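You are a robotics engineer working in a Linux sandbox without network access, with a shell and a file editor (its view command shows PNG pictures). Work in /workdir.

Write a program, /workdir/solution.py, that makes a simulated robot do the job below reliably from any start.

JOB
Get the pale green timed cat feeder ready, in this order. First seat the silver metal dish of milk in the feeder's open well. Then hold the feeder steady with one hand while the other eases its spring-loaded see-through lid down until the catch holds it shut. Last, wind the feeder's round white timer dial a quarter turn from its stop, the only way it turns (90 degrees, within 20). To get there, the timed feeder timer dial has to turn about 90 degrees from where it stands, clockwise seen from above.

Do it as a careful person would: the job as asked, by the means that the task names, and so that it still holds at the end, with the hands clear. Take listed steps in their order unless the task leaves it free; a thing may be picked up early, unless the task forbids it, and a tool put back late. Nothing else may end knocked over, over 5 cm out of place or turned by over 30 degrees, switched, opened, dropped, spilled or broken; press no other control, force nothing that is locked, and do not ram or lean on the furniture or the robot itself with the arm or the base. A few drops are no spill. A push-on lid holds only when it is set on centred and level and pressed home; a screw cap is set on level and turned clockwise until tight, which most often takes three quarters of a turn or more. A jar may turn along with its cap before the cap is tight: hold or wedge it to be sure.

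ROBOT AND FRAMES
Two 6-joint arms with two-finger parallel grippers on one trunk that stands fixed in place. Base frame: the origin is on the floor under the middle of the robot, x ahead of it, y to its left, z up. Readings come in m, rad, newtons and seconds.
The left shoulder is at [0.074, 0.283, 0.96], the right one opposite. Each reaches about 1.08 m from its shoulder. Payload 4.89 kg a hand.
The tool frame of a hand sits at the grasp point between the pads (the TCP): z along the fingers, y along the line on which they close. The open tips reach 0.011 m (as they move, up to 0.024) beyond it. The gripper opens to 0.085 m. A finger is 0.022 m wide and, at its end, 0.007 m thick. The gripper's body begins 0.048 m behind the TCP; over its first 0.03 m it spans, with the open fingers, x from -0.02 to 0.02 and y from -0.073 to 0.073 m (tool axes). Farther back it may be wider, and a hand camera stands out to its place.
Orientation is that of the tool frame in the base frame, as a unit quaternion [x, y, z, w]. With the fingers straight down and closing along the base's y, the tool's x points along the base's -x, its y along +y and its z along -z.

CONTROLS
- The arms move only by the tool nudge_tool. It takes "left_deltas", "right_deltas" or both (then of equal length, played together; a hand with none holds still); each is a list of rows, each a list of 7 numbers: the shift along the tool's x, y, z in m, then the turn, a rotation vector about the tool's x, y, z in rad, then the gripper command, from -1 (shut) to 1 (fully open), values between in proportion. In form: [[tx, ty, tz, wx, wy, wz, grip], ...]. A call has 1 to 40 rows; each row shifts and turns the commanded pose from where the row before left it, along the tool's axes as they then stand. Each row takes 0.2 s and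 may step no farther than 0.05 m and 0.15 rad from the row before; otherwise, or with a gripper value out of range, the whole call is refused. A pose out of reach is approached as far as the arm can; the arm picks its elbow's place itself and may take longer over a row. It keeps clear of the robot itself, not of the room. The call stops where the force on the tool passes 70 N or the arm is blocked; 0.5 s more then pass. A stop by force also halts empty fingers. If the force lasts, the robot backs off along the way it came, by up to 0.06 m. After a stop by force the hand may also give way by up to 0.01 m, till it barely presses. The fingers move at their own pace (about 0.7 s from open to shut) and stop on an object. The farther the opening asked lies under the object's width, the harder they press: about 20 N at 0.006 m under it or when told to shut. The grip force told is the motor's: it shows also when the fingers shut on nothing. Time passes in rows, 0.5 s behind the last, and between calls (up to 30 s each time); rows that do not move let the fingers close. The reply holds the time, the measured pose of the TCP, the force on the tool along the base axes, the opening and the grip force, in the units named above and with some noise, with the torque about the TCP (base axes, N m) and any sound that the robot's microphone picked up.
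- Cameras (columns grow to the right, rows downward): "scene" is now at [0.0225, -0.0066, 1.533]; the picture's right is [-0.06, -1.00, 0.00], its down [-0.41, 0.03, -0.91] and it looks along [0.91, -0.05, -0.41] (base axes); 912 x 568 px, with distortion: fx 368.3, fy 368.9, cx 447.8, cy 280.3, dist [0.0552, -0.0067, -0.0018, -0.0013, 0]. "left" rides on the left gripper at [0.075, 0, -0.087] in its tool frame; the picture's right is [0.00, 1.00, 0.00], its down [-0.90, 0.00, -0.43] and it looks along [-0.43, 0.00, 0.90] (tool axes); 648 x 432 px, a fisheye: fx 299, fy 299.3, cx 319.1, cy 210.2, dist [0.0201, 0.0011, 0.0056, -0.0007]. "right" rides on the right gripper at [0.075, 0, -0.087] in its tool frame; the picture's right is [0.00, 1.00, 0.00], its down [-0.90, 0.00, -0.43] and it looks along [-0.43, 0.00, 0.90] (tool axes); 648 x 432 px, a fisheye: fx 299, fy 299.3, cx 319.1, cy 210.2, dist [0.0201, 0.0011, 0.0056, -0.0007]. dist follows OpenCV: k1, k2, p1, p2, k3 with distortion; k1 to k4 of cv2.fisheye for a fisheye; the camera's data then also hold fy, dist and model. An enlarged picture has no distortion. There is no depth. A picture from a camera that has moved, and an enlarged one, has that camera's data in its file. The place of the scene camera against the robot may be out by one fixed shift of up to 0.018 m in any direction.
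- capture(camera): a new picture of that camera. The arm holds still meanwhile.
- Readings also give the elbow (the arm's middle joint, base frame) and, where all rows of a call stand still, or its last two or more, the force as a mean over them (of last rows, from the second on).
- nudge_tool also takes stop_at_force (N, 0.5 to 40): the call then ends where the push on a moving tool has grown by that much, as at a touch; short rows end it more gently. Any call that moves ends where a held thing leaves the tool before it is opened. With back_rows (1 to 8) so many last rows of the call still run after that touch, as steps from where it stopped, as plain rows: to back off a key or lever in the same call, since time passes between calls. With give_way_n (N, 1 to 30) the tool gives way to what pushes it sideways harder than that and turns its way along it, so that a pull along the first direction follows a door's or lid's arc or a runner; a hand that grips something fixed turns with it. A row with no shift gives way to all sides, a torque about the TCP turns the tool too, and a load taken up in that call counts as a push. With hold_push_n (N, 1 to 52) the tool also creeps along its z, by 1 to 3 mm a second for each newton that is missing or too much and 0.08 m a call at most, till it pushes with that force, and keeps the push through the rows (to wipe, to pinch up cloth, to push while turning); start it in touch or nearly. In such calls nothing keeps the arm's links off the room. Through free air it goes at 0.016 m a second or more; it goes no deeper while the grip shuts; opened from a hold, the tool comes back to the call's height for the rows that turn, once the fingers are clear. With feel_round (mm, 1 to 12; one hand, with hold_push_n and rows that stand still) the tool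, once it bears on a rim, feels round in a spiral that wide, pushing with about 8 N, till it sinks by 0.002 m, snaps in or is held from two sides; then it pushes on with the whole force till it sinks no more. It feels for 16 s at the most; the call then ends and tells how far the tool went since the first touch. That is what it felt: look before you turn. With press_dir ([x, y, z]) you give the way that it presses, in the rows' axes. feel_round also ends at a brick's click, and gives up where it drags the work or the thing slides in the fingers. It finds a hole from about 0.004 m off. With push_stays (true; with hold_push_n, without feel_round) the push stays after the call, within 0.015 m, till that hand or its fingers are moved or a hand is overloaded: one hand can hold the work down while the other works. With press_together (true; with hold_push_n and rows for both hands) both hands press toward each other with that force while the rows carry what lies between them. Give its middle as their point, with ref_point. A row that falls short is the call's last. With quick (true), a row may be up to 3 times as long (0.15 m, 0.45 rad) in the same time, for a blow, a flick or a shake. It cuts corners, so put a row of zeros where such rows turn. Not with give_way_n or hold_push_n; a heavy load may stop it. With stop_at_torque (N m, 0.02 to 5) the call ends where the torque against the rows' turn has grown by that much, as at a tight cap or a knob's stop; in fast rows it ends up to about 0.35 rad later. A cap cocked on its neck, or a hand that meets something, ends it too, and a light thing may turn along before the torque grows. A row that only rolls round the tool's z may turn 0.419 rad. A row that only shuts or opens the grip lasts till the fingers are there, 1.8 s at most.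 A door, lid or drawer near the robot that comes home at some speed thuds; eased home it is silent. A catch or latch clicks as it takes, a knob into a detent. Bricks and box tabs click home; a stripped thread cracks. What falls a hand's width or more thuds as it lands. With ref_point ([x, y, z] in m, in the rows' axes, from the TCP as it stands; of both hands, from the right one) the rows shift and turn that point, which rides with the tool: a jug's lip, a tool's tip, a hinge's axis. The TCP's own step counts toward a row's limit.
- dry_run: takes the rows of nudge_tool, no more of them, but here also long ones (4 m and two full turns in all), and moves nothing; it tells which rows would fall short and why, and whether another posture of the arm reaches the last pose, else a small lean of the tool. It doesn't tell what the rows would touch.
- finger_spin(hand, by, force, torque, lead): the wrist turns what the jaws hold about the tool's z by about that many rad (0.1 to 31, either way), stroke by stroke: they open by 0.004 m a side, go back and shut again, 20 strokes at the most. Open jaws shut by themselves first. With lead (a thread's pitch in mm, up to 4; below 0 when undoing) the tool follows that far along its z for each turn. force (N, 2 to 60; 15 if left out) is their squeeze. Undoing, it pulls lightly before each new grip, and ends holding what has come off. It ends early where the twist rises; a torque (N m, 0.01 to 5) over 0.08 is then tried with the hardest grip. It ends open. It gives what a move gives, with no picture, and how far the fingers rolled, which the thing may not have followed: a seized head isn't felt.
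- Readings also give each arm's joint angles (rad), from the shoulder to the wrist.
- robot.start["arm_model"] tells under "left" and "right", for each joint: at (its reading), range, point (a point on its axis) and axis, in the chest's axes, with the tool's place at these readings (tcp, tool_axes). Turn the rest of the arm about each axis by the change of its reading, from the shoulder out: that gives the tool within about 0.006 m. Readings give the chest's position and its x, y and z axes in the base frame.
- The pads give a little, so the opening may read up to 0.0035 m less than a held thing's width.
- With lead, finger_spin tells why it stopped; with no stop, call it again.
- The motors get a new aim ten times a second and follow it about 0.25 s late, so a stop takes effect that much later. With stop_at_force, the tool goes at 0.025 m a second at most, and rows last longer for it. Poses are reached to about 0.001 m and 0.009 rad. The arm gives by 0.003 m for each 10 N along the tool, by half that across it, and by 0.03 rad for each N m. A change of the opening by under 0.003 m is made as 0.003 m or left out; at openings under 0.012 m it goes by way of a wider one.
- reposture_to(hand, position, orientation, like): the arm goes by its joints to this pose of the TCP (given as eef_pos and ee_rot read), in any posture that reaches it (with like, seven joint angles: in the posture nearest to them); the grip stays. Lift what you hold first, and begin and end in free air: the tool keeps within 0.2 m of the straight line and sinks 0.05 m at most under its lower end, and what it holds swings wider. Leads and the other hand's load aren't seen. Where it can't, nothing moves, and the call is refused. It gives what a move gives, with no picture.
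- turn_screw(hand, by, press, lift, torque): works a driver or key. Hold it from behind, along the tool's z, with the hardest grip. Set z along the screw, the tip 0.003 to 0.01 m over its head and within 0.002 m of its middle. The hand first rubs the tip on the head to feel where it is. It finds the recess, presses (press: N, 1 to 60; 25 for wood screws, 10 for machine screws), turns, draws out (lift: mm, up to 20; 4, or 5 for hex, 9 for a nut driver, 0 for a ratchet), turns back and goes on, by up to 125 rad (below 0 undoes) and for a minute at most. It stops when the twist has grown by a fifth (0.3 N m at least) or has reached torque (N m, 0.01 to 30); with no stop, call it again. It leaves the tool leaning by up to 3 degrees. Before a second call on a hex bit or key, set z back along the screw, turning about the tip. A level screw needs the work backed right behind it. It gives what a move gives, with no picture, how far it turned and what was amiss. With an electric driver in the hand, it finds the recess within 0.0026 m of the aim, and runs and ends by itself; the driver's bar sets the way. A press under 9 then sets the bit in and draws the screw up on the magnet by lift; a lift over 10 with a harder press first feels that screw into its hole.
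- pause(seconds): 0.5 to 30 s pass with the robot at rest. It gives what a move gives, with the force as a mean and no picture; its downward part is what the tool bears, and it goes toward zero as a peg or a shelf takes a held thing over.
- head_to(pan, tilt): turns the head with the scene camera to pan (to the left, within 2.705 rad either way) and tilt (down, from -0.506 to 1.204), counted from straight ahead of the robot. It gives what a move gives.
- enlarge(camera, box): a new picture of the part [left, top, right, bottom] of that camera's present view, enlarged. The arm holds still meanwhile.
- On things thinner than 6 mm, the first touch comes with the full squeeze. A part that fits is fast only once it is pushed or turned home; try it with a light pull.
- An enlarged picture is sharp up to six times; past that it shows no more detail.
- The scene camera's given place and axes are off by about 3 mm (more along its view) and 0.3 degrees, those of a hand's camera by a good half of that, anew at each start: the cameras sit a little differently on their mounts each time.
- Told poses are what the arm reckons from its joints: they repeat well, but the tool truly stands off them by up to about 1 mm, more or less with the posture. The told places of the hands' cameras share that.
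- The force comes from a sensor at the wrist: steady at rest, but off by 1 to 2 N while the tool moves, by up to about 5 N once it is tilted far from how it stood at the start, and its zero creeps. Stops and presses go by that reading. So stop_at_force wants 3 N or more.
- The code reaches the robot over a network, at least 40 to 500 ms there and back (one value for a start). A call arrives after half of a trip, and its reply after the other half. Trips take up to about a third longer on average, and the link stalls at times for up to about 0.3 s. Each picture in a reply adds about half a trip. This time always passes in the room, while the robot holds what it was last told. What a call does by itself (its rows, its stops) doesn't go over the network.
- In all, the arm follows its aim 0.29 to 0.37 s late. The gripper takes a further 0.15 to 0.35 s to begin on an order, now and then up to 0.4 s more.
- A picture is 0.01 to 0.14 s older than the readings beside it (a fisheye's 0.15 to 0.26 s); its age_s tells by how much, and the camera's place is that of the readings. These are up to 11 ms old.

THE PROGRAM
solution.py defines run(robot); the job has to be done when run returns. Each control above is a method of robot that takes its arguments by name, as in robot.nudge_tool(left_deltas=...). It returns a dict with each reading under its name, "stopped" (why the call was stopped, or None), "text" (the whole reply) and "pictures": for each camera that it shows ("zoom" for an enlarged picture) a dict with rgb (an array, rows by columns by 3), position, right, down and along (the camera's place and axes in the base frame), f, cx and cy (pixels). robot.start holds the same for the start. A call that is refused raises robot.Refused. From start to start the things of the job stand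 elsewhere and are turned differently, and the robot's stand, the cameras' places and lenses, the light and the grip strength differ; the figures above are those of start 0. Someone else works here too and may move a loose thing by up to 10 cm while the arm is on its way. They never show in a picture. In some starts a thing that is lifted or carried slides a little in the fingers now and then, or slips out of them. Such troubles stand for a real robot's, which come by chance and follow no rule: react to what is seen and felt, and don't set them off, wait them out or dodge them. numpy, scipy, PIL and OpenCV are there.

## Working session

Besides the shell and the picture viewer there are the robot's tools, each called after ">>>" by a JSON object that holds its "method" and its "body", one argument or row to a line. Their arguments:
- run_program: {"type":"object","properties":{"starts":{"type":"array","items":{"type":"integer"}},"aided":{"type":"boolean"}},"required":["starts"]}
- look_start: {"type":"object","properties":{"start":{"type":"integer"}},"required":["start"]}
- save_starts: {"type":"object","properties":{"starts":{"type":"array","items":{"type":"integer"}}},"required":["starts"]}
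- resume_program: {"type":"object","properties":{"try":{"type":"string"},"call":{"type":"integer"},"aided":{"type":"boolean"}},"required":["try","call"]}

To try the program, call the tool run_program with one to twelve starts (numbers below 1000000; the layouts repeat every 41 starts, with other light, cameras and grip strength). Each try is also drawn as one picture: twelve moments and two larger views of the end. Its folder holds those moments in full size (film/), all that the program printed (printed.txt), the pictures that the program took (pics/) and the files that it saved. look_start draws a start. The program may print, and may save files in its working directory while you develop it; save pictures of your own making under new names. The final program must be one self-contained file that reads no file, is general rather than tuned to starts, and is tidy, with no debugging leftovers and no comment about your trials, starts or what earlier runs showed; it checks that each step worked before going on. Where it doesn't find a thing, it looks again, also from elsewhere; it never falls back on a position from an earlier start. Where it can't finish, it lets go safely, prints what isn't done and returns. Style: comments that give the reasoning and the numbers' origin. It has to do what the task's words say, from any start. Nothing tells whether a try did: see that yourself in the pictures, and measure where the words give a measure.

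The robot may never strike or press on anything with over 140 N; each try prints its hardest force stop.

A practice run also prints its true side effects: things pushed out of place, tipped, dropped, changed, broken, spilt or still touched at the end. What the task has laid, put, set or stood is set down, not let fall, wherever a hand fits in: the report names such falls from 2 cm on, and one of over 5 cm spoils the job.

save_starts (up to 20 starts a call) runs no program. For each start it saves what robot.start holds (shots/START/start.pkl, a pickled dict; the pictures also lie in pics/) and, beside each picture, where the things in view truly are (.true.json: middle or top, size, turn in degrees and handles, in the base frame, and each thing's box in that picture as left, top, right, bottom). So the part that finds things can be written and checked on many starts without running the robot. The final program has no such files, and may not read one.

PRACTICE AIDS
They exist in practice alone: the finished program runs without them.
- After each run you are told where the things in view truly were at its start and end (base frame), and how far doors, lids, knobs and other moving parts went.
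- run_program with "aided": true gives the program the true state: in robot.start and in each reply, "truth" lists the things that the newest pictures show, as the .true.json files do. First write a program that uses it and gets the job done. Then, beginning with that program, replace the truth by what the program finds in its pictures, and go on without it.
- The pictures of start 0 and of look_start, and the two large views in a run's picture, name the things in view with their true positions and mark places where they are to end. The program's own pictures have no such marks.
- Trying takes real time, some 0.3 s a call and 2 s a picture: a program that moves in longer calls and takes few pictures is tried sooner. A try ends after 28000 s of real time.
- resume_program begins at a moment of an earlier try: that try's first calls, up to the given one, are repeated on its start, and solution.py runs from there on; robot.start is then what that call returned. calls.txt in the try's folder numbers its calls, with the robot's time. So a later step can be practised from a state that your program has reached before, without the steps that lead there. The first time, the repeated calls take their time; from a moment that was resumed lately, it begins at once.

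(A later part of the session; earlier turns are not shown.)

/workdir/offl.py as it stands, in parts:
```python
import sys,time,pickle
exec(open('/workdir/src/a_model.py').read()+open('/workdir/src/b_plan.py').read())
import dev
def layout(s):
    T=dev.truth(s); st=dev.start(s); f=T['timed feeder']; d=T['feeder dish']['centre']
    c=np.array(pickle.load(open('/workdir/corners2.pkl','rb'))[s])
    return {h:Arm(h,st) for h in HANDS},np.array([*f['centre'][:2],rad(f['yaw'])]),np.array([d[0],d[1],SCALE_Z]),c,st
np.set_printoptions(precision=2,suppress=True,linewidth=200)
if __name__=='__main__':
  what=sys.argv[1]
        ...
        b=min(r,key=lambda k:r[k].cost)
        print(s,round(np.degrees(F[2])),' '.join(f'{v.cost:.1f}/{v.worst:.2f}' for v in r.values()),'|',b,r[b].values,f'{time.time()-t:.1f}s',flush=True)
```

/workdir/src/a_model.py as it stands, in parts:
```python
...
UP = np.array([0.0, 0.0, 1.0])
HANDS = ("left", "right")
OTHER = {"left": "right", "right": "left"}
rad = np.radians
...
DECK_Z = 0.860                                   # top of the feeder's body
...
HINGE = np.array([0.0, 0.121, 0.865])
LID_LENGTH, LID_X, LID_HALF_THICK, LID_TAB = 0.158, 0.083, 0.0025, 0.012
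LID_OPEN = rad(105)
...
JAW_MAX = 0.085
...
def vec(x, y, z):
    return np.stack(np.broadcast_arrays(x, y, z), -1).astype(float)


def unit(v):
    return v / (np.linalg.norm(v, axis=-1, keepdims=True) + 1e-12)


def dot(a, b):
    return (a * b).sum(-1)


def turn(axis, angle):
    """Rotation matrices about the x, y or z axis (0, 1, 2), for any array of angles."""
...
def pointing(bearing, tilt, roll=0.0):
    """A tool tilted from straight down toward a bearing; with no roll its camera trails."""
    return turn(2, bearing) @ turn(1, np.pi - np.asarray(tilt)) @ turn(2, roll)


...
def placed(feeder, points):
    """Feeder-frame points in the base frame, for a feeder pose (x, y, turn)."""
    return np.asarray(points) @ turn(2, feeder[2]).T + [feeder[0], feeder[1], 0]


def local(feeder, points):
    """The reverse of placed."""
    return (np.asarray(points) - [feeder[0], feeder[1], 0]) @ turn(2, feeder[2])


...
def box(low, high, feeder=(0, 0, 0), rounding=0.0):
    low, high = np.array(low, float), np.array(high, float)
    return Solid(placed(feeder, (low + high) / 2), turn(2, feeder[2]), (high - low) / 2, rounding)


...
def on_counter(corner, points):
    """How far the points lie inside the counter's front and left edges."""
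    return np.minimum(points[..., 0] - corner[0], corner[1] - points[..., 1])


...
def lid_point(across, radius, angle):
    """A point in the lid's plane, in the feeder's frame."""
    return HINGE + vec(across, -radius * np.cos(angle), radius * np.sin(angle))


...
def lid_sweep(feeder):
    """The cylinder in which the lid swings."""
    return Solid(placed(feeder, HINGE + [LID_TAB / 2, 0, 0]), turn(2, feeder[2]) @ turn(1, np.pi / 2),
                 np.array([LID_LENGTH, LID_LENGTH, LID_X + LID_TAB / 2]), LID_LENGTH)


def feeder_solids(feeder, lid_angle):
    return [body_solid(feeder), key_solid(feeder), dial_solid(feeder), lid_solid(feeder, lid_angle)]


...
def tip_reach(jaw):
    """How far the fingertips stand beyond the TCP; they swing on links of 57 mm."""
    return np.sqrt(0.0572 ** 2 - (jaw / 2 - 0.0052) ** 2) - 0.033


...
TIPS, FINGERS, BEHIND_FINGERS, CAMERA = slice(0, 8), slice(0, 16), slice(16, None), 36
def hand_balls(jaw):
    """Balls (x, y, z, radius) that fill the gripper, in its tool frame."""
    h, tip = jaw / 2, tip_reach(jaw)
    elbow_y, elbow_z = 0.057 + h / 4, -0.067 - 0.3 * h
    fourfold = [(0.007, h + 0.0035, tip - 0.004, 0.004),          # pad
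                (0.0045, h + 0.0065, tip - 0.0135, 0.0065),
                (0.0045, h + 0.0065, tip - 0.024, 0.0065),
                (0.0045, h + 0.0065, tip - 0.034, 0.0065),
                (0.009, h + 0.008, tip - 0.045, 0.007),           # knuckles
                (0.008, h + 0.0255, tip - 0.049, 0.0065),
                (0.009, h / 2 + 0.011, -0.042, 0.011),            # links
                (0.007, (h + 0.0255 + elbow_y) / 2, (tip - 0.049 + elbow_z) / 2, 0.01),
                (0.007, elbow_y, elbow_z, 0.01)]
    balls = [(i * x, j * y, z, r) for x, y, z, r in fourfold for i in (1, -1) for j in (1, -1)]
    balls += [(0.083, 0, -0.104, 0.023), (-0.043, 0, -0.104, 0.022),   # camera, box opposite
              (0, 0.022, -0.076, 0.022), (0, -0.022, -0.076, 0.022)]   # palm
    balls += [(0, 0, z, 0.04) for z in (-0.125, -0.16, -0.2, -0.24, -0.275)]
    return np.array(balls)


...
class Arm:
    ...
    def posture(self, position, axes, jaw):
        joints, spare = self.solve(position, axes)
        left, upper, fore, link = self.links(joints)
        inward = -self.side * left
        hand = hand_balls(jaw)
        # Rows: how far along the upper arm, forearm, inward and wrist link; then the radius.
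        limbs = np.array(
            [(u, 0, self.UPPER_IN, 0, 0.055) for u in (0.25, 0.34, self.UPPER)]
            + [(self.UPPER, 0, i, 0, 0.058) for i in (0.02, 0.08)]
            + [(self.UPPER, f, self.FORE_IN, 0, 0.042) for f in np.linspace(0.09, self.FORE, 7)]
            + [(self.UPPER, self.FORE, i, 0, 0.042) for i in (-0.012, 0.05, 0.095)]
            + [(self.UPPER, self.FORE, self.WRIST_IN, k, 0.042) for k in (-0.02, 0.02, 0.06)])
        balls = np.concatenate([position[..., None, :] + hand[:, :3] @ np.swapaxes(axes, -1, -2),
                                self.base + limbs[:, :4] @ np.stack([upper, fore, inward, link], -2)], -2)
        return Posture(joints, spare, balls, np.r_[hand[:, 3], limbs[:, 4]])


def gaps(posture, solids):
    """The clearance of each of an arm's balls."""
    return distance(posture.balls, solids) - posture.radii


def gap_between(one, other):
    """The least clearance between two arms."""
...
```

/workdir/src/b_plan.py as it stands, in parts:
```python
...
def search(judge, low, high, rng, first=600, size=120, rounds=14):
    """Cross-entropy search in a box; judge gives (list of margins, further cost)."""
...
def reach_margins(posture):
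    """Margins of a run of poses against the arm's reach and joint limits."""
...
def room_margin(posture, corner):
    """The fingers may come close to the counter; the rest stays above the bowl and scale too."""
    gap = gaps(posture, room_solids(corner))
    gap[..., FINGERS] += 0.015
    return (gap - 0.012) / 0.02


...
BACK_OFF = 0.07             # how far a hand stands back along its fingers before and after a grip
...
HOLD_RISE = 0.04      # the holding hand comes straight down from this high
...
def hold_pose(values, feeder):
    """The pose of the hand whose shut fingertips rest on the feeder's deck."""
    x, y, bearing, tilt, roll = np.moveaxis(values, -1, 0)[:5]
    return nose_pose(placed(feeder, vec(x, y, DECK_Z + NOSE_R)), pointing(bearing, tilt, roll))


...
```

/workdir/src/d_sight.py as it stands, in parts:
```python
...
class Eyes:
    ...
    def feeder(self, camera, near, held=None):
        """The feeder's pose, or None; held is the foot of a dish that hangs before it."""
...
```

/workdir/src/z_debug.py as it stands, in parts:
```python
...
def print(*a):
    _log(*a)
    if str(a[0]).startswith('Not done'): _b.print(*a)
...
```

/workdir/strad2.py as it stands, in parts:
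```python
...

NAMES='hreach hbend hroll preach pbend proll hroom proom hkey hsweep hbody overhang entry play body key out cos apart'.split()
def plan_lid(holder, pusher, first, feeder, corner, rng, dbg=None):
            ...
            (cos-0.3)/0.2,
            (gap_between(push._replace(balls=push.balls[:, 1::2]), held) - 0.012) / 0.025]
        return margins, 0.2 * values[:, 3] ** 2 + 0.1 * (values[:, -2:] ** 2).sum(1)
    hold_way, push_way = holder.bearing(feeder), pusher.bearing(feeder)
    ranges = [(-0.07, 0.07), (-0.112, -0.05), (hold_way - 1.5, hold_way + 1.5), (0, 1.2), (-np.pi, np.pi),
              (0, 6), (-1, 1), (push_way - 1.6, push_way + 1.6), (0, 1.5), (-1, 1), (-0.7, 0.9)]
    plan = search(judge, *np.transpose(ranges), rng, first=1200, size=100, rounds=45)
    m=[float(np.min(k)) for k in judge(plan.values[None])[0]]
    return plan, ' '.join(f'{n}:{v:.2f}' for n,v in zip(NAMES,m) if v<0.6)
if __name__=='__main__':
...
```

```bash
cd /workdir && python3 - <<'EOF'
import re
p='src/a_model.py'; s=open(p).read()
s=s.replace('''    """Balls (x, y, z, radius) that fill the gripper, in its tool frame."""
    h, tip = jaw / 2, tip_reach(jaw)''','''    """Centres and radii of balls that fill the gripper, in its tool frame, for any array of openings."""
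    h, tip = jaw / 2, tip_reach(jaw)''')
s=s.replace('''    return np.array(balls)
''','''    return np.stack([vec(x + 0 * h, y, z) for x, y, z, _ in balls], -2), [ball[3] for ball in balls]
''')
s=s.replace('''        hand = hand_balls(jaw)
''','''        centres, radii = hand_balls(jaw)
''')
s=s.replace("hand[:, :3] @ np.swapaxes(axes, -1, -2)","centres @ np.swapaxes(axes, -1, -2)").replace("np.r_[hand[:, 3], limbs[:, 4]]","np.r_[radii, limbs[:, 4]]")
open(p,'w').write(s)
EOF
cat > strad3.py <<'EOF'
import sys,time
from offl import *
LID_JAW=float(sys.argv[1]); WIDE=float(sys.argv[2]); FIRST=LID_OPEN
OVERLAP=0.010
LID_RIM=np.array([(-0.073,0.07,0),(-0.073,0.14,0),(-0.065,0.148,90),(0.077,0.148,90),(0.085,0.143,180),(0.073,0.105,180),(0.073,0.07,180)])
def lid_path(values, feeder, count):
    place, flip, wide, bearing, tilt, swing, lean = np.moveaxis(values[..., 5:], -1, 0)[..., None]
    across, radius, way = (np.interp(place, range(len(LID_RIM)), column) for column in LID_RIM.T)
    shares = np.linspace(0, 1, count)
    angle = LID_OPEN + shares * (0.015 / radius - LID_OPEN)
    jaws = LID_JAW + (wide - LID_JAW) * np.maximum(1 - 2 * shares, 0)
    inward, along, normal = np.moveaxis(turn(2, feeder[2]) @ turn(0, -angle) @ turn(2, rad(way)), -1, 0)
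    z = pointing(bearing + shares * swing, tilt + shares * lean)[..., 2]
    y = unit(np.cross(z, along))
    x = np.cross(y, z)
    half=jaws[...,None]/2
    sin, cos = dot(y, inward)[..., None], dot(y, normal)[..., None]
    tips = (placed(feeder, lid_point(across, radius, angle)) + half * np.abs(sin) * inward
            - OVERLAP / 2 * sin / np.maximum(cos, 0.3) * normal)
    lowest = (tips - (half + 0.007) * y)[..., 2] - 0.011*np.abs(x[...,2])
    lift = (DECK_Z + 0.003 - lowest[..., -1:]) * shares
    flip = np.sign(flip)[..., None]
    return tips + lift[..., None] * UP - tip_reach(2*half) * z, np.stack([flip * x, flip * y, z], -1), jaws, angle + lift / radius, inward, cos

LID=[box(HINGE+[-LID_X,-LID_LENGTH,-LID_HALF_THICK],HINGE+[LID_X,0,LID_HALF_THICK]),box(HINGE+[0,-LID_LENGTH,-LID_HALF_THICK],HINGE+[LID_X+LID_TAB,-0.127,LID_HALF_THICK])]
def lid_gaps(posture, feeder, angles):
    points = local(feeder, posture.balls) - HINGE
    return gaps(posture._replace(balls=points @ turn(0, -angles) + HINGE), LID)

NAMES='hreach hbend hroll preach pbend proll hroom proom hkey hsweep hbody overhang entry play body key out cos apart'.split()
def plan_lid(holder, pusher, first, feeder, corner, rng, dbg=None):
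    solids = feeder_solids(feeder, first)
    def judge(values):
        p, axes = hold_pose(values[:, None], feeder)
        hold = holder.posture(p + [[0, 0, 0], [0, 0, HOLD_RISE]], np.repeat(axes, 2, 1), 0)
        held = hold._replace(balls=hold.balls[:, :1])
        p, axes, jaws, angles, inward, cos = lid_path(values, feeder, 8)
        level = unit(inward[:, -1:] * [1, 1, 0])
        ending = p[:, -1:] + level * [[-0.025], [0.008], [0.008]] + UP * [[0], [0.004], [HOLD_RISE]]
        way = np.concatenate([p[:, :1] - BACK_OFF * axes[:, :1, :, 2], p, ending], 1)
        index = np.r_[0, :8, -1, -1, -1]
        push = pusher.posture(way, axes[:, index], jaws[:, index])
        clear = lid_gaps(push, feeder, np.concatenate([angles[:, :1], angles, 0 * angles[:, :3]], 1))
        margins = reach_margins(hold) + reach_margins(push) + [
            room_margin(hold, corner), room_margin(push, corner),
            (gaps(hold, solids[1:3]) - 0.006) / 0.008,                     # off the key and the dial
            (gaps(hold, [lid_sweep(feeder)]) - 0.004) / 0.008,
            (gaps(held, solids[:1])[..., BEHIND_FINGERS] - 0.002) / 0.008,
            (on_counter(corner, hold.balls[:, 0, 0]) + 0.02) / 0.04,       # no press on an overhang
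            (clear[:, :2] - 0.003) / 0.005,
            (clear[:, 2:-3] - 0.002) / 0.005,
            (gaps(push, solids[:1])[..., BEHIND_FINGERS] - 0.003) / 0.005,
            (gaps(push, solids[1:3]) - 0.005) / 0.008,
            (clear[:, -3] - 0.003) / 0.005,
            (cos-0.2)/0.2,
            (gap_between(push._replace(balls=push.balls[:, 1::2]), held) - 0.012) / 0.025]
        return margins, 0.2 * values[:, 3] ** 2 + 0.1 * (values[:, -2:] ** 2).sum(1)
    hold_way, push_way = holder.bearing(feeder), pusher.bearing(feeder)
    ranges = [(-0.07, 0.07), (-0.112, -0.05), (hold_way - 1.5, hold_way + 1.5), (0, 1.2), (-np.pi, np.pi),
              (0, 6), (-1, 1), (WIDE, JAW_MAX), (push_way - 1.6, push_way + 1.6), (0, 1.5), (-1, 1), (-0.7, 0.9)]
    plan = search(judge, *np.transpose(ranges), rng, first=1200, size=100, rounds=45)
    m=[float(np.min(k)) for k in judge(plan.values[None])[0]]
    return plan, ' '.join(f'{n}:{v:.2f}' for n,v in zip(NAMES,m) if v<0.6)
if __name__=='__main__':
  for s in (map(int,sys.argv[3:]) if len(sys.argv)>3 else range(40)):
    arms,F,D,C,st=layout(s); rng=np.random.default_rng(0); t=time.time()
    r={(h,k):plan_lid(arms[h],arms[OTHER[h]],FIRST,F,C,rng) for h in HANDS for k in range(2)}
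    b=min(r,key=lambda k:r[k][0].cost)
    print(s,round(np.degrees(F[2])),F[:2],' '.join(f'{v.cost:.1f}/{v.worst:.2f}' for v,_ in r.values()),'|',b[0][0],r[b][0].values[5:],r[b][1],flush=True)
EOF
export OMP_NUM_THREADS=1; (python3 strad3.py 0.04 0.045  > a.txt &  python3 strad3.py 0.04 0.085 > b.txt; wait); cat a.txt; echo; cat b.txt | grep -v ' $'
```

```text
0 -90 [0.88 0.22] 24.2/-1.46 36.3/-2.21 0.0/0.99 0.0/0.97 | r [ 2.    0.28  0.08 -0.4   0.66 -0.06  0.13] 
1 -84 [0.87 0.22] 32.9/-2.02 33.2/-2.02 0.0/0.99 0.0/0.99 | r [ 1.52  0.57  0.07 -0.74  0.91 -0.01  0.08] 
2 -178 [1.02 0.22] 0.4/0.39 0.0/1.02 73.8/-1.79 67.7/-2.04 | l [ 5.86 -0.15  0.07  0.39  1.13  0.   -0.03] 
3 -95 [0.75 0.19] 0.0/1.08 0.0/1.00 0.0/0.97 0.0/0.99 | l [ 5.9  -0.96  0.05  1.26  1.08  0.   -0.  ] 
4 -78 [0.82 0.13] 0.0/1.04 0.0/1.04 0.0/1.08 0.0/1.08 | r [ 0.59 -0.11  0.06 -1.    0.89  0.   -0.  ] 
5 -91 [0.88 0.2 ] 15.1/-0.82 26.4/-1.57 0.0/0.99 0.1/1.04 | r [ 1.96  0.43  0.07 -0.33  0.67 -0.08  0.17] 
6 48 [0.96 0.1 ] 49.4/-1.74 20.9/-1.10 0.1/1.10 0.1/1.01 | r [0.1  0.07 0.06 0.28 1.23 0.03 0.01] 
7 180 [0.81 0.21] 0.0/1.02 0.0/1.04 1.1/0.31 3.0/0.16 | l [ 5.34 -0.16  0.07 -0.02  1.11  0.    0.  ] 
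8 140 [0.84 0.08] 0.0/1.11 0.0/1.13 10.9/-0.41 31.3/-1.78 | l [ 5.93 -1.    0.07 -0.69  0.93  0.    0.  ] 
9 145 [0.95 0.15] 0.0/1.01 0.0/0.98 59.7/-2.08 58.7/-1.86 | l [ 5.83 -0.18  0.07 -0.31  1.05  0.01  0.01] 
10 151 [0.96 0.14] 0.0/1.02 0.0/1.02 47.9/-1.96 33.0/-1.88 | l [ 5.24 -0.91  0.08 -0.15  1.02  0.03  0.03] 
11 18 [0.83 0.09] 0.0/1.03 0.0/1.00 0.0/1.05 0.0/1.13 | r [ 0.26  0.07  0.07  0.01  1.46  0.   -0.  ] 
12 -60 [0.87 0.11] 56.5/-2.89 56.6/-2.92 0.0/1.09 0.0/1.05 | r [ 0.74  0.47  0.08 -0.74  0.9  -0.    0.  ] 
13 177 [0.95 0.04] 0.0/1.01 0.0/1.01 30.1/-1.87 4.6/0.16 | l [ 4.26 -0.42  0.07 -0.13  1.23 -0.02 -0.01] 
14 -101 [0.81 0.17] 0.0/1.03 0.0/1.00 0.0/0.99 0.0/1.04 | l [ 3.18 -0.33  0.07  0.92  1.05  0.    0.  ] 
15 84 [0.93 0.18] 4.7/0.08 4.7/0.11 9.6/-0.25 8.9/-0.27 | l [ 0.06  0.52  0.07  1.19  1.31  0.12 -0.5 ] hreach:0.31 hroom:0.08 hkey:0.29 hsweep:0.34
16 -29 [0.93 0.16] 77.2/-4.12 117.8/-5.44 0.0/0.99 0.0/0.98 | r [ 0.62  0.4   0.08 -0.32  0.83  0.02  0.03] 
17 -91 [0.77 0.2 ] 0.0/1.00 0.0/1.00 0.0/1.00 0.0/1.01 | l [ 5.76 -0.49  0.06  1.39  0.97  0.   -0.  ] 
18 -35 [0.87 0.09] 26.2/-1.17 11.8/-0.15 0.0/1.14 0.0/1.10 | r [ 0.1   1.    0.05 -0.03  1.15 -0.   -0.  ] 
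19 6 [0.77 0.15] 0.0/1.13 0.0/1.11 0.0/1.13 0.0/1.13 | r [ 0.46  0.46  0.07 -0.24  1.34  0.    0.  ] 
20 -130 [0.84 0.1 ] 0.0/1.09 0.0/1.12 0.1/0.97 0.1/0.99 | l [ 3.5  -0.22  0.08  0.4   1.06 -0.   -0.  ] 
21 129 [0.96 0.11] 0.2/0.73 0.2/0.71 107.7/-3.90 107.1/-3.90 | l [ 5.98 -0.58  0.08 -0.52  1.06  0.28  0.26] 
22 111 [0.88 0.11] 0.0/1.00 0.0/1.00 1.1/0.34 0.8/0.46 | l [ 0.91  0.59  0.06  1.64  0.97 -0.06 -0.03] 
23 -72 [0.8  0.13] 0.1/0.81 0.4/0.59 0.0/1.10 0.0/1.01 | r [ 0.9  -0.28  0.08 -1.19  0.94 -0.    0.  ] 
24 -82 [0.86 0.23] 41.3/-2.36 41.4/-2.52 0.0/1.00 0.0/0.98 | r [ 1.99  0.19  0.08 -0.25  0.69 -0.01  0.08] 
25 18 [0.9  0.12] 1.0/0.32 9.9/-0.38 0.0/1.00 0.0/1.00 | r [ 0.    0.09  0.08  0.34  1.17 -0.01  0.  ] 
26 79 [0.91 0.14] 7.2/-0.18 5.9/-0.07 0.5/0.44 0.8/0.32 | r [ 5.91  0.07  0.07 -1.6   0.84 -0.1  -0.14] play:0.44
27 179 [0.74 0.22] 0.0/1.00 0.0/1.02 1.3/0.31 0.3/0.65 | l [ 5.95 -0.11  0.08 -0.2   0.96 -0.    0.  ] 
28 -100 [0.83 0.07] 0.0/1.10 0.0/1.03 0.0/1.04 0.0/1.01 | l [ 5.17 -0.77  0.05  1.19  0.92 -0.    0.  ] 
29 -8 [0.92 0.16] 0.4/0.42 33.7/-1.00 0.0/0.99 0.0/1.02 | r [ 0.07  0.89  0.05  0.09  0.97  0.02 -0.01] 
30 105 [0.8  0.23] 0.0/1.10 0.0/1.10 4.6/0.01 0.5/0.53 | l [ 0.6   0.55  0.07  1.75  0.92  0.   -0.  ] 
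31 -132 [0.91 0.16] 0.0/1.08 0.0/1.11 0.3/0.93 0.1/0.94 | l [ 5.97 -0.24  0.05  0.41  1.07  0.   -0.  ] 
32 96 [0.85 0.19] 0.0/0.99 0.0/1.02 3.1/0.14 3.1/0.14 | l [ 0.23  0.72  0.08  1.77  0.97 -0.01  0.  ] 
33 82 [0.83 0.08] 0.0/0.99 0.0/0.98 0.4/0.48 0.1/0.81 | l [ 0.21  0.24  0.07  0.83  1.33  0.03 -0.05] 
34 -105 [0.91 0.2 ] 9.6/-0.44 9.8/-0.44 0.0/0.98 0.1/0.94 | r [ 1.98  0.87  0.08 -0.28  0.72 -0.31  0.06] 
35 114 [0.9 0.2] 0.0/1.01 0.0/0.98 48.6/-1.58 42.7/-1.92 | l [ 0.07  0.9   0.06  1.72  0.98 -0.06  0.01] 
36 -24 [0.78 0.15] 0.0/1.10 0.0/1.01 0.0/1.11 0.0/1.13 | l [ 0.02  0.51  0.06  0.12  1.29 -0.    0.  ] 
37 -157 [0.83 0.15] 0.0/1.06 0.0/1.14 0.1/0.95 0.2/0.96 | l [ 5.8  -0.18  0.07 -0.17  1.18  0.    0.  ] 
38 -73 [0.83 0.11] 0.4/0.63 0.1/0.72 0.0/1.03 0.0/1.11 | r [ 1.12  1.    0.07 -0.76  0.92 -0.    0.03] 
39 2 [0.93 0.11] 0.0/1.00 12.6/-0.60 0.0/0.99 0.0/1.00 | r [0.48 0.53 0.08 0.06 0.99 0.01 0.01] 

15 84 [0.93 0.18] 15.4/-0.80 12.5/-0.56 9.8/-0.19 9.1/-0.27 | r [ 5.18  0.33  0.09 -1.65  0.91  0.37 -0.31] hreach:0.51 proll:0.31 proom:0.30 hsweep:0.50 play:-0.27
26 79 [0.91 0.14] 7.2/-0.16 11.7/-0.55 0.7/0.33 0.5/0.45 | r [ 5.9   0.06  0.09 -1.69  0.86  0.01 -0.15] play:0.45
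```

```bash
cd /workdir && cat > strad4.py <<'EOF'
import sys,time
from offl import *
import strad3
from strad3 import lid_path,lid_gaps
def plan_hold(arm, feeder, corner, rng):
    solids = feeder_solids(feeder, LID_OPEN)
    def judge(values):
        p, axes = hold_pose(values[:, None], feeder)
        run = arm.posture(p + [[0, 0, 0], [0, 0, HOLD_RISE]], np.repeat(axes, 2, 1), 0)
        margins = reach_margins(run) + [
            room_margin(run, corner),
            (gaps(run, solids[1:3]) - 0.006) / 0.008,                     # off the key and the dial
            (gaps(run, [lid_sweep(feeder)]) - 0.004) / 0.008,
            (gaps(run, solids[:1])[..., BEHIND_FINGERS] - 0.002) / 0.008,
            (on_counter(corner, run.balls[:, 0, 0]) + 0.02) / 0.04]       # no press on an overhang
        return margins, 0.1 * values[:, 3] ** 2 - arm.side*run.balls[:,0,:45,1].mean(-1)*1.0
    way = arm.bearing(feeder)
    ranges = [(-0.07, 0.07), (-0.112, -0.05), (way - 1.5, way + 1.5), (0, 1.3), (-np.pi, np.pi)]
    plan= search(judge, *np.transpose(ranges), rng, size=100, rounds=25)
    m=[float(np.min(k)) for k in judge(plan.values[None])[0]]
    return plan, ' '.join(f'{n}:{v:.2f}' for n,v in zip('hreach hbend hroll hroom hkey hsweep hbody over'.split(),m) if v<0.6)

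def plan_lid(pusher, held, feeder, corner, rng):
    solids = feeder_solids(feeder, LID_OPEN)
    def judge(values):
        p, axes, jaws, angles, inward, cos = lid_path(np.c_[values[:,:5],values], feeder, 8)
        level = unit(inward[:, -1:] * [1, 1, 0])
        ending = p[:, -1:] + level * [[-0.025], [0.008], [0.008]] + UP * [[0], [0.004], [HOLD_RISE]]
        way = np.concatenate([p[:, :1] - BACK_OFF * axes[:, :1, :, 2], p, ending], 1)
        index = np.r_[0, :8, -1, -1, -1]
        push = pusher.posture(way, axes[:, index], jaws[:, index])
        clear = lid_gaps(push, feeder, np.concatenate([angles[:, :1], angles, 0 * angles[:, :3]], 1))
        margins = reach_margins(push) + [
            room_margin(push, corner),
            (clear[:, :2] - 0.003) / 0.005,
            (clear[:, 2:-3] - 0.002) / 0.005,
            (gaps(push, solids[:1])[..., BEHIND_FINGERS] - 0.003) / 0.005,
            (gaps(push, solids[1:3]) - 0.005) / 0.008,
            (clear[:, -3] - 0.003) / 0.005,
            (cos-0.2)/0.2,
            (gap_between(push._replace(balls=push.balls[:, 1::2]), held) - 0.012) / 0.025]
        return margins, 0.1 * (values[:, -2:] ** 2).sum(1)
    push_way = pusher.bearing(feeder)
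    ranges = [(0, 6), (-1, 1), (strad3.WIDE, JAW_MAX), (push_way - 1.6, push_way + 1.6), (0, 1.5), (-1, 1), (-0.7, 0.9)]
    plan = search(judge, *np.transpose(ranges), rng, first=1000, size=100, rounds=25)
    m=[float(np.min(k)) for k in judge(plan.values[None])[0]]
    return plan, ' '.join(f'{n}:{v:.2f}' for n,v in zip('preach pbend proll proom entry play body key out cos apart'.split(),m) if v<0.6)
if __name__=='__main__':
  for s in (map(int,sys.argv[3:]) if len(sys.argv)>3 else range(40)):
    arms,F,D,C,st=layout(s); rng=np.random.default_rng(0); t=time.time(); r={}
    for h in HANDS:
      for k in range(3):
        a,na=plan_hold(arms[h],F,C,rng)
        b,nb=plan_lid(arms[OTHER[h]],arms[h].posture(*hold_pose(a.values,F),0),F,C,rng)
        r[h,k]=(a.cost+b.cost,min(a.worst,b.worst),a,b,na+' '+nb)
    b=min(r,key=lambda k:r[k][0])
    print(s,round(np.degrees(F[2])),' '.join(f'{v[2].worst:.2f}/{v[3].worst:.2f}' for v in r.values()),'|',b[0][0],r[b][2].values,r[b][3].values,r[b][4],flush=True)
EOF
export OMP_NUM_THREADS=1; (python3 strad4.py 0.04 0.045  > a.txt &  python3 strad4.py 0.04 0.085 > b.txt; wait); cat a.txt | cut -d'|' -f1; grep ':' a.txt; echo; grep ':' b.txt
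```

```text
0 -90 1.00/-1.46 1.00/-1.46 1.02/-1.46 1.14/1.00 1.01/1.02 1.16/1.04 
1 -84 0.99/-2.01 1.00/-2.02 1.00/-3.07 1.00/1.00 1.09/1.02 0.99/1.00 
2 -178 0.98/1.02 0.97/1.13 0.98/1.13 -1.86/0.39 -1.86/0.45 -1.89/-0.60 
3 -95 0.99/1.12 1.00/1.11 0.99/1.10 0.99/0.99 0.90/1.00 0.98/0.89 
4 -78 1.00/1.01 1.01/1.00 1.00/1.01 1.00/1.08 1.23/1.08 1.11/1.02 
5 -91 1.00/-0.82 0.99/-0.82 0.99/-0.82 1.00/1.03 1.02/1.00 0.99/1.00 
6 48 0.98/-1.48 0.97/-1.48 0.98/-1.58 1.00/1.07 1.00/1.13 0.99/1.09 
7 180 0.98/1.13 0.98/1.07 0.98/1.12 0.37/1.01 0.35/0.99 0.35/0.99 
8 140 0.98/1.11 0.98/1.11 0.99/1.11 -0.22/1.08 -0.42/0.91 -0.23/1.01 
9 145 0.98/1.13 0.98/1.10 0.97/1.14 -2.13/0.45 -2.14/0.49 -2.09/0.46 
10 151 1.00/1.13 0.99/1.13 0.99/1.12 -1.93/0.39 -1.68/0.34 -1.93/0.46 
11 18 1.00/1.13 0.98/1.13 1.00/1.13 1.25/1.04 1.25/1.14 1.25/1.13 
12 -60 1.00/-2.89 1.01/-2.90 1.04/-2.94 1.00/1.07 1.01/1.10 1.01/1.06 
13 177 1.03/1.13 1.00/1.13 1.00/1.12 0.99/-0.38 0.99/-0.47 0.98/-0.38 
14 -101 0.99/1.05 0.99/1.12 0.99/1.10 1.00/1.00 1.00/1.00 1.00/1.01 
15 84 0.17/1.12 0.02/1.12 -0.58/1.10 0.56/-0.27 0.56/-0.30 0.56/-0.27 
16 -29 0.99/-4.14 1.00/-4.55 1.00/-4.31 1.00/1.12 1.04/1.11 1.00/1.11 
17 -91 1.02/1.10 1.00/1.11 1.00/1.10 0.99/1.06 0.99/0.75 1.01/0.99 
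18 -35 0.99/-1.38 0.99/-1.69 0.99/-0.09 1.01/1.10 1.01/1.11 1.00/1.17 
19 6 1.00/1.10 0.99/1.12 1.00/1.13 1.25/1.13 1.00/1.12 1.01/1.11 
20 -130 1.00/1.08 0.99/1.12 0.99/1.02 1.00/0.99 1.00/0.99 0.99/0.78 
21 129 0.78/0.94 0.70/1.01 0.64/1.00 -3.86/1.13 -3.67/-0.42 -4.47/-0.91 
22 111 1.00/1.10 1.01/1.08 0.98/1.09 0.59/1.13 0.61/1.10 0.38/1.12 
23 -72 1.03/0.71 0.99/0.77 1.00/0.85 1.00/1.09 1.03/1.09 1.20/1.08 
24 -82 1.00/-2.52 0.99/-2.37 1.00/-2.52 1.00/1.00 1.02/1.06 1.00/1.00 
25 18 0.99/1.13 0.99/1.13 1.00/1.13 1.25/1.12 1.25/1.13 1.25/1.11 
26 79 0.32/1.14 0.30/1.13 0.31/1.10 0.99/0.45 0.98/0.46 1.00/0.47 
27 179 0.98/1.13 0.98/1.14 0.98/1.13 0.34/0.99 0.36/0.99 0.48/0.94 
28 -100 1.25/1.11 1.25/1.04 1.25/1.10 0.99/1.00 0.98/1.01 0.99/1.01 
29 -8 0.99/0.42 1.03/0.37 0.99/0.31 1.00/1.11 1.00/1.10 1.01/1.14 
30 105 0.95/1.10 0.98/1.09 0.96/1.10 0.98/0.90 0.97/0.95 0.98/0.93 
31 -132 0.99/1.13 1.00/1.13 1.01/1.14 0.98/-0.15 0.99/0.27 1.00/0.01 
32 96 0.99/1.11 0.99/1.10 0.99/1.12 1.00/0.14 0.99/0.14 1.00/0.04 
33 82 0.99/1.08 0.98/1.12 0.85/1.11 1.00/0.81 1.00/0.85 1.00/0.89 
34 -105 0.99/-0.44 1.01/-0.44 1.00/-0.44 1.01/0.97 1.00/0.98 1.00/0.95 
35 114 0.91/0.99 0.99/1.00 0.99/1.02 -1.94/1.14 -1.41/1.12 -1.97/1.13 
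36 -24 0.98/1.02 1.02/1.03 1.03/1.08 1.00/1.13 1.00/1.12 1.04/1.13 
37 -157 0.98/1.13 0.98/1.12 0.98/1.13 0.99/1.08 0.98/1.00 1.02/0.70 
38 -73 1.03/0.78 1.00/0.75 1.00/-0.03 1.00/1.10 1.01/1.01 1.13/1.08 
39 2 0.98/1.00 1.00/1.03 1.03/0.30 1.25/1.12 1.25/1.13 1.25/1.12 
15 84 0.17/1.12 0.02/1.12 -0.58/1.10 0.56/-0.27 0.56/-0.30 0.56/-0.27 | l [ 0.07 -0.11 -0.8   0.51  1.66] [ 0.7   0.34  0.06  1.24  1.08  0.   -0.  ] hreach:0.17 hroom:0.29 hkey:0.30 hsweep:0.32 
26 79 0.32/1.14 0.30/1.13 0.31/1.10 0.99/0.45 0.98/0.46 1.00/0.47 | r [-0.07 -0.07  0.95  0.65 -1.68] [ 6.   -0.88  0.05 -1.41  0.92 -0.25 -0.21]  play:0.47

15 84 0.17/1.14 0.02/1.12 -0.58/1.13 0.56/-0.26 0.56/-0.26 0.56/0.32 | r [-0.07 -0.07  0.86  1.04 -1.76] [ 0.    0.25  0.09  1.03  1.03 -0.46  0.25] hsweep:0.56 play:0.32 apart:0.48
26 79 0.32/1.14 0.30/1.13 0.31/1.14 0.99/0.44 0.98/0.45 1.00/0.44 | r [-0.07 -0.07  0.95  0.65 -1.68] [ 5.91  0.19  0.09 -1.73  0.86  0.04 -0.16]  play:0.44
```

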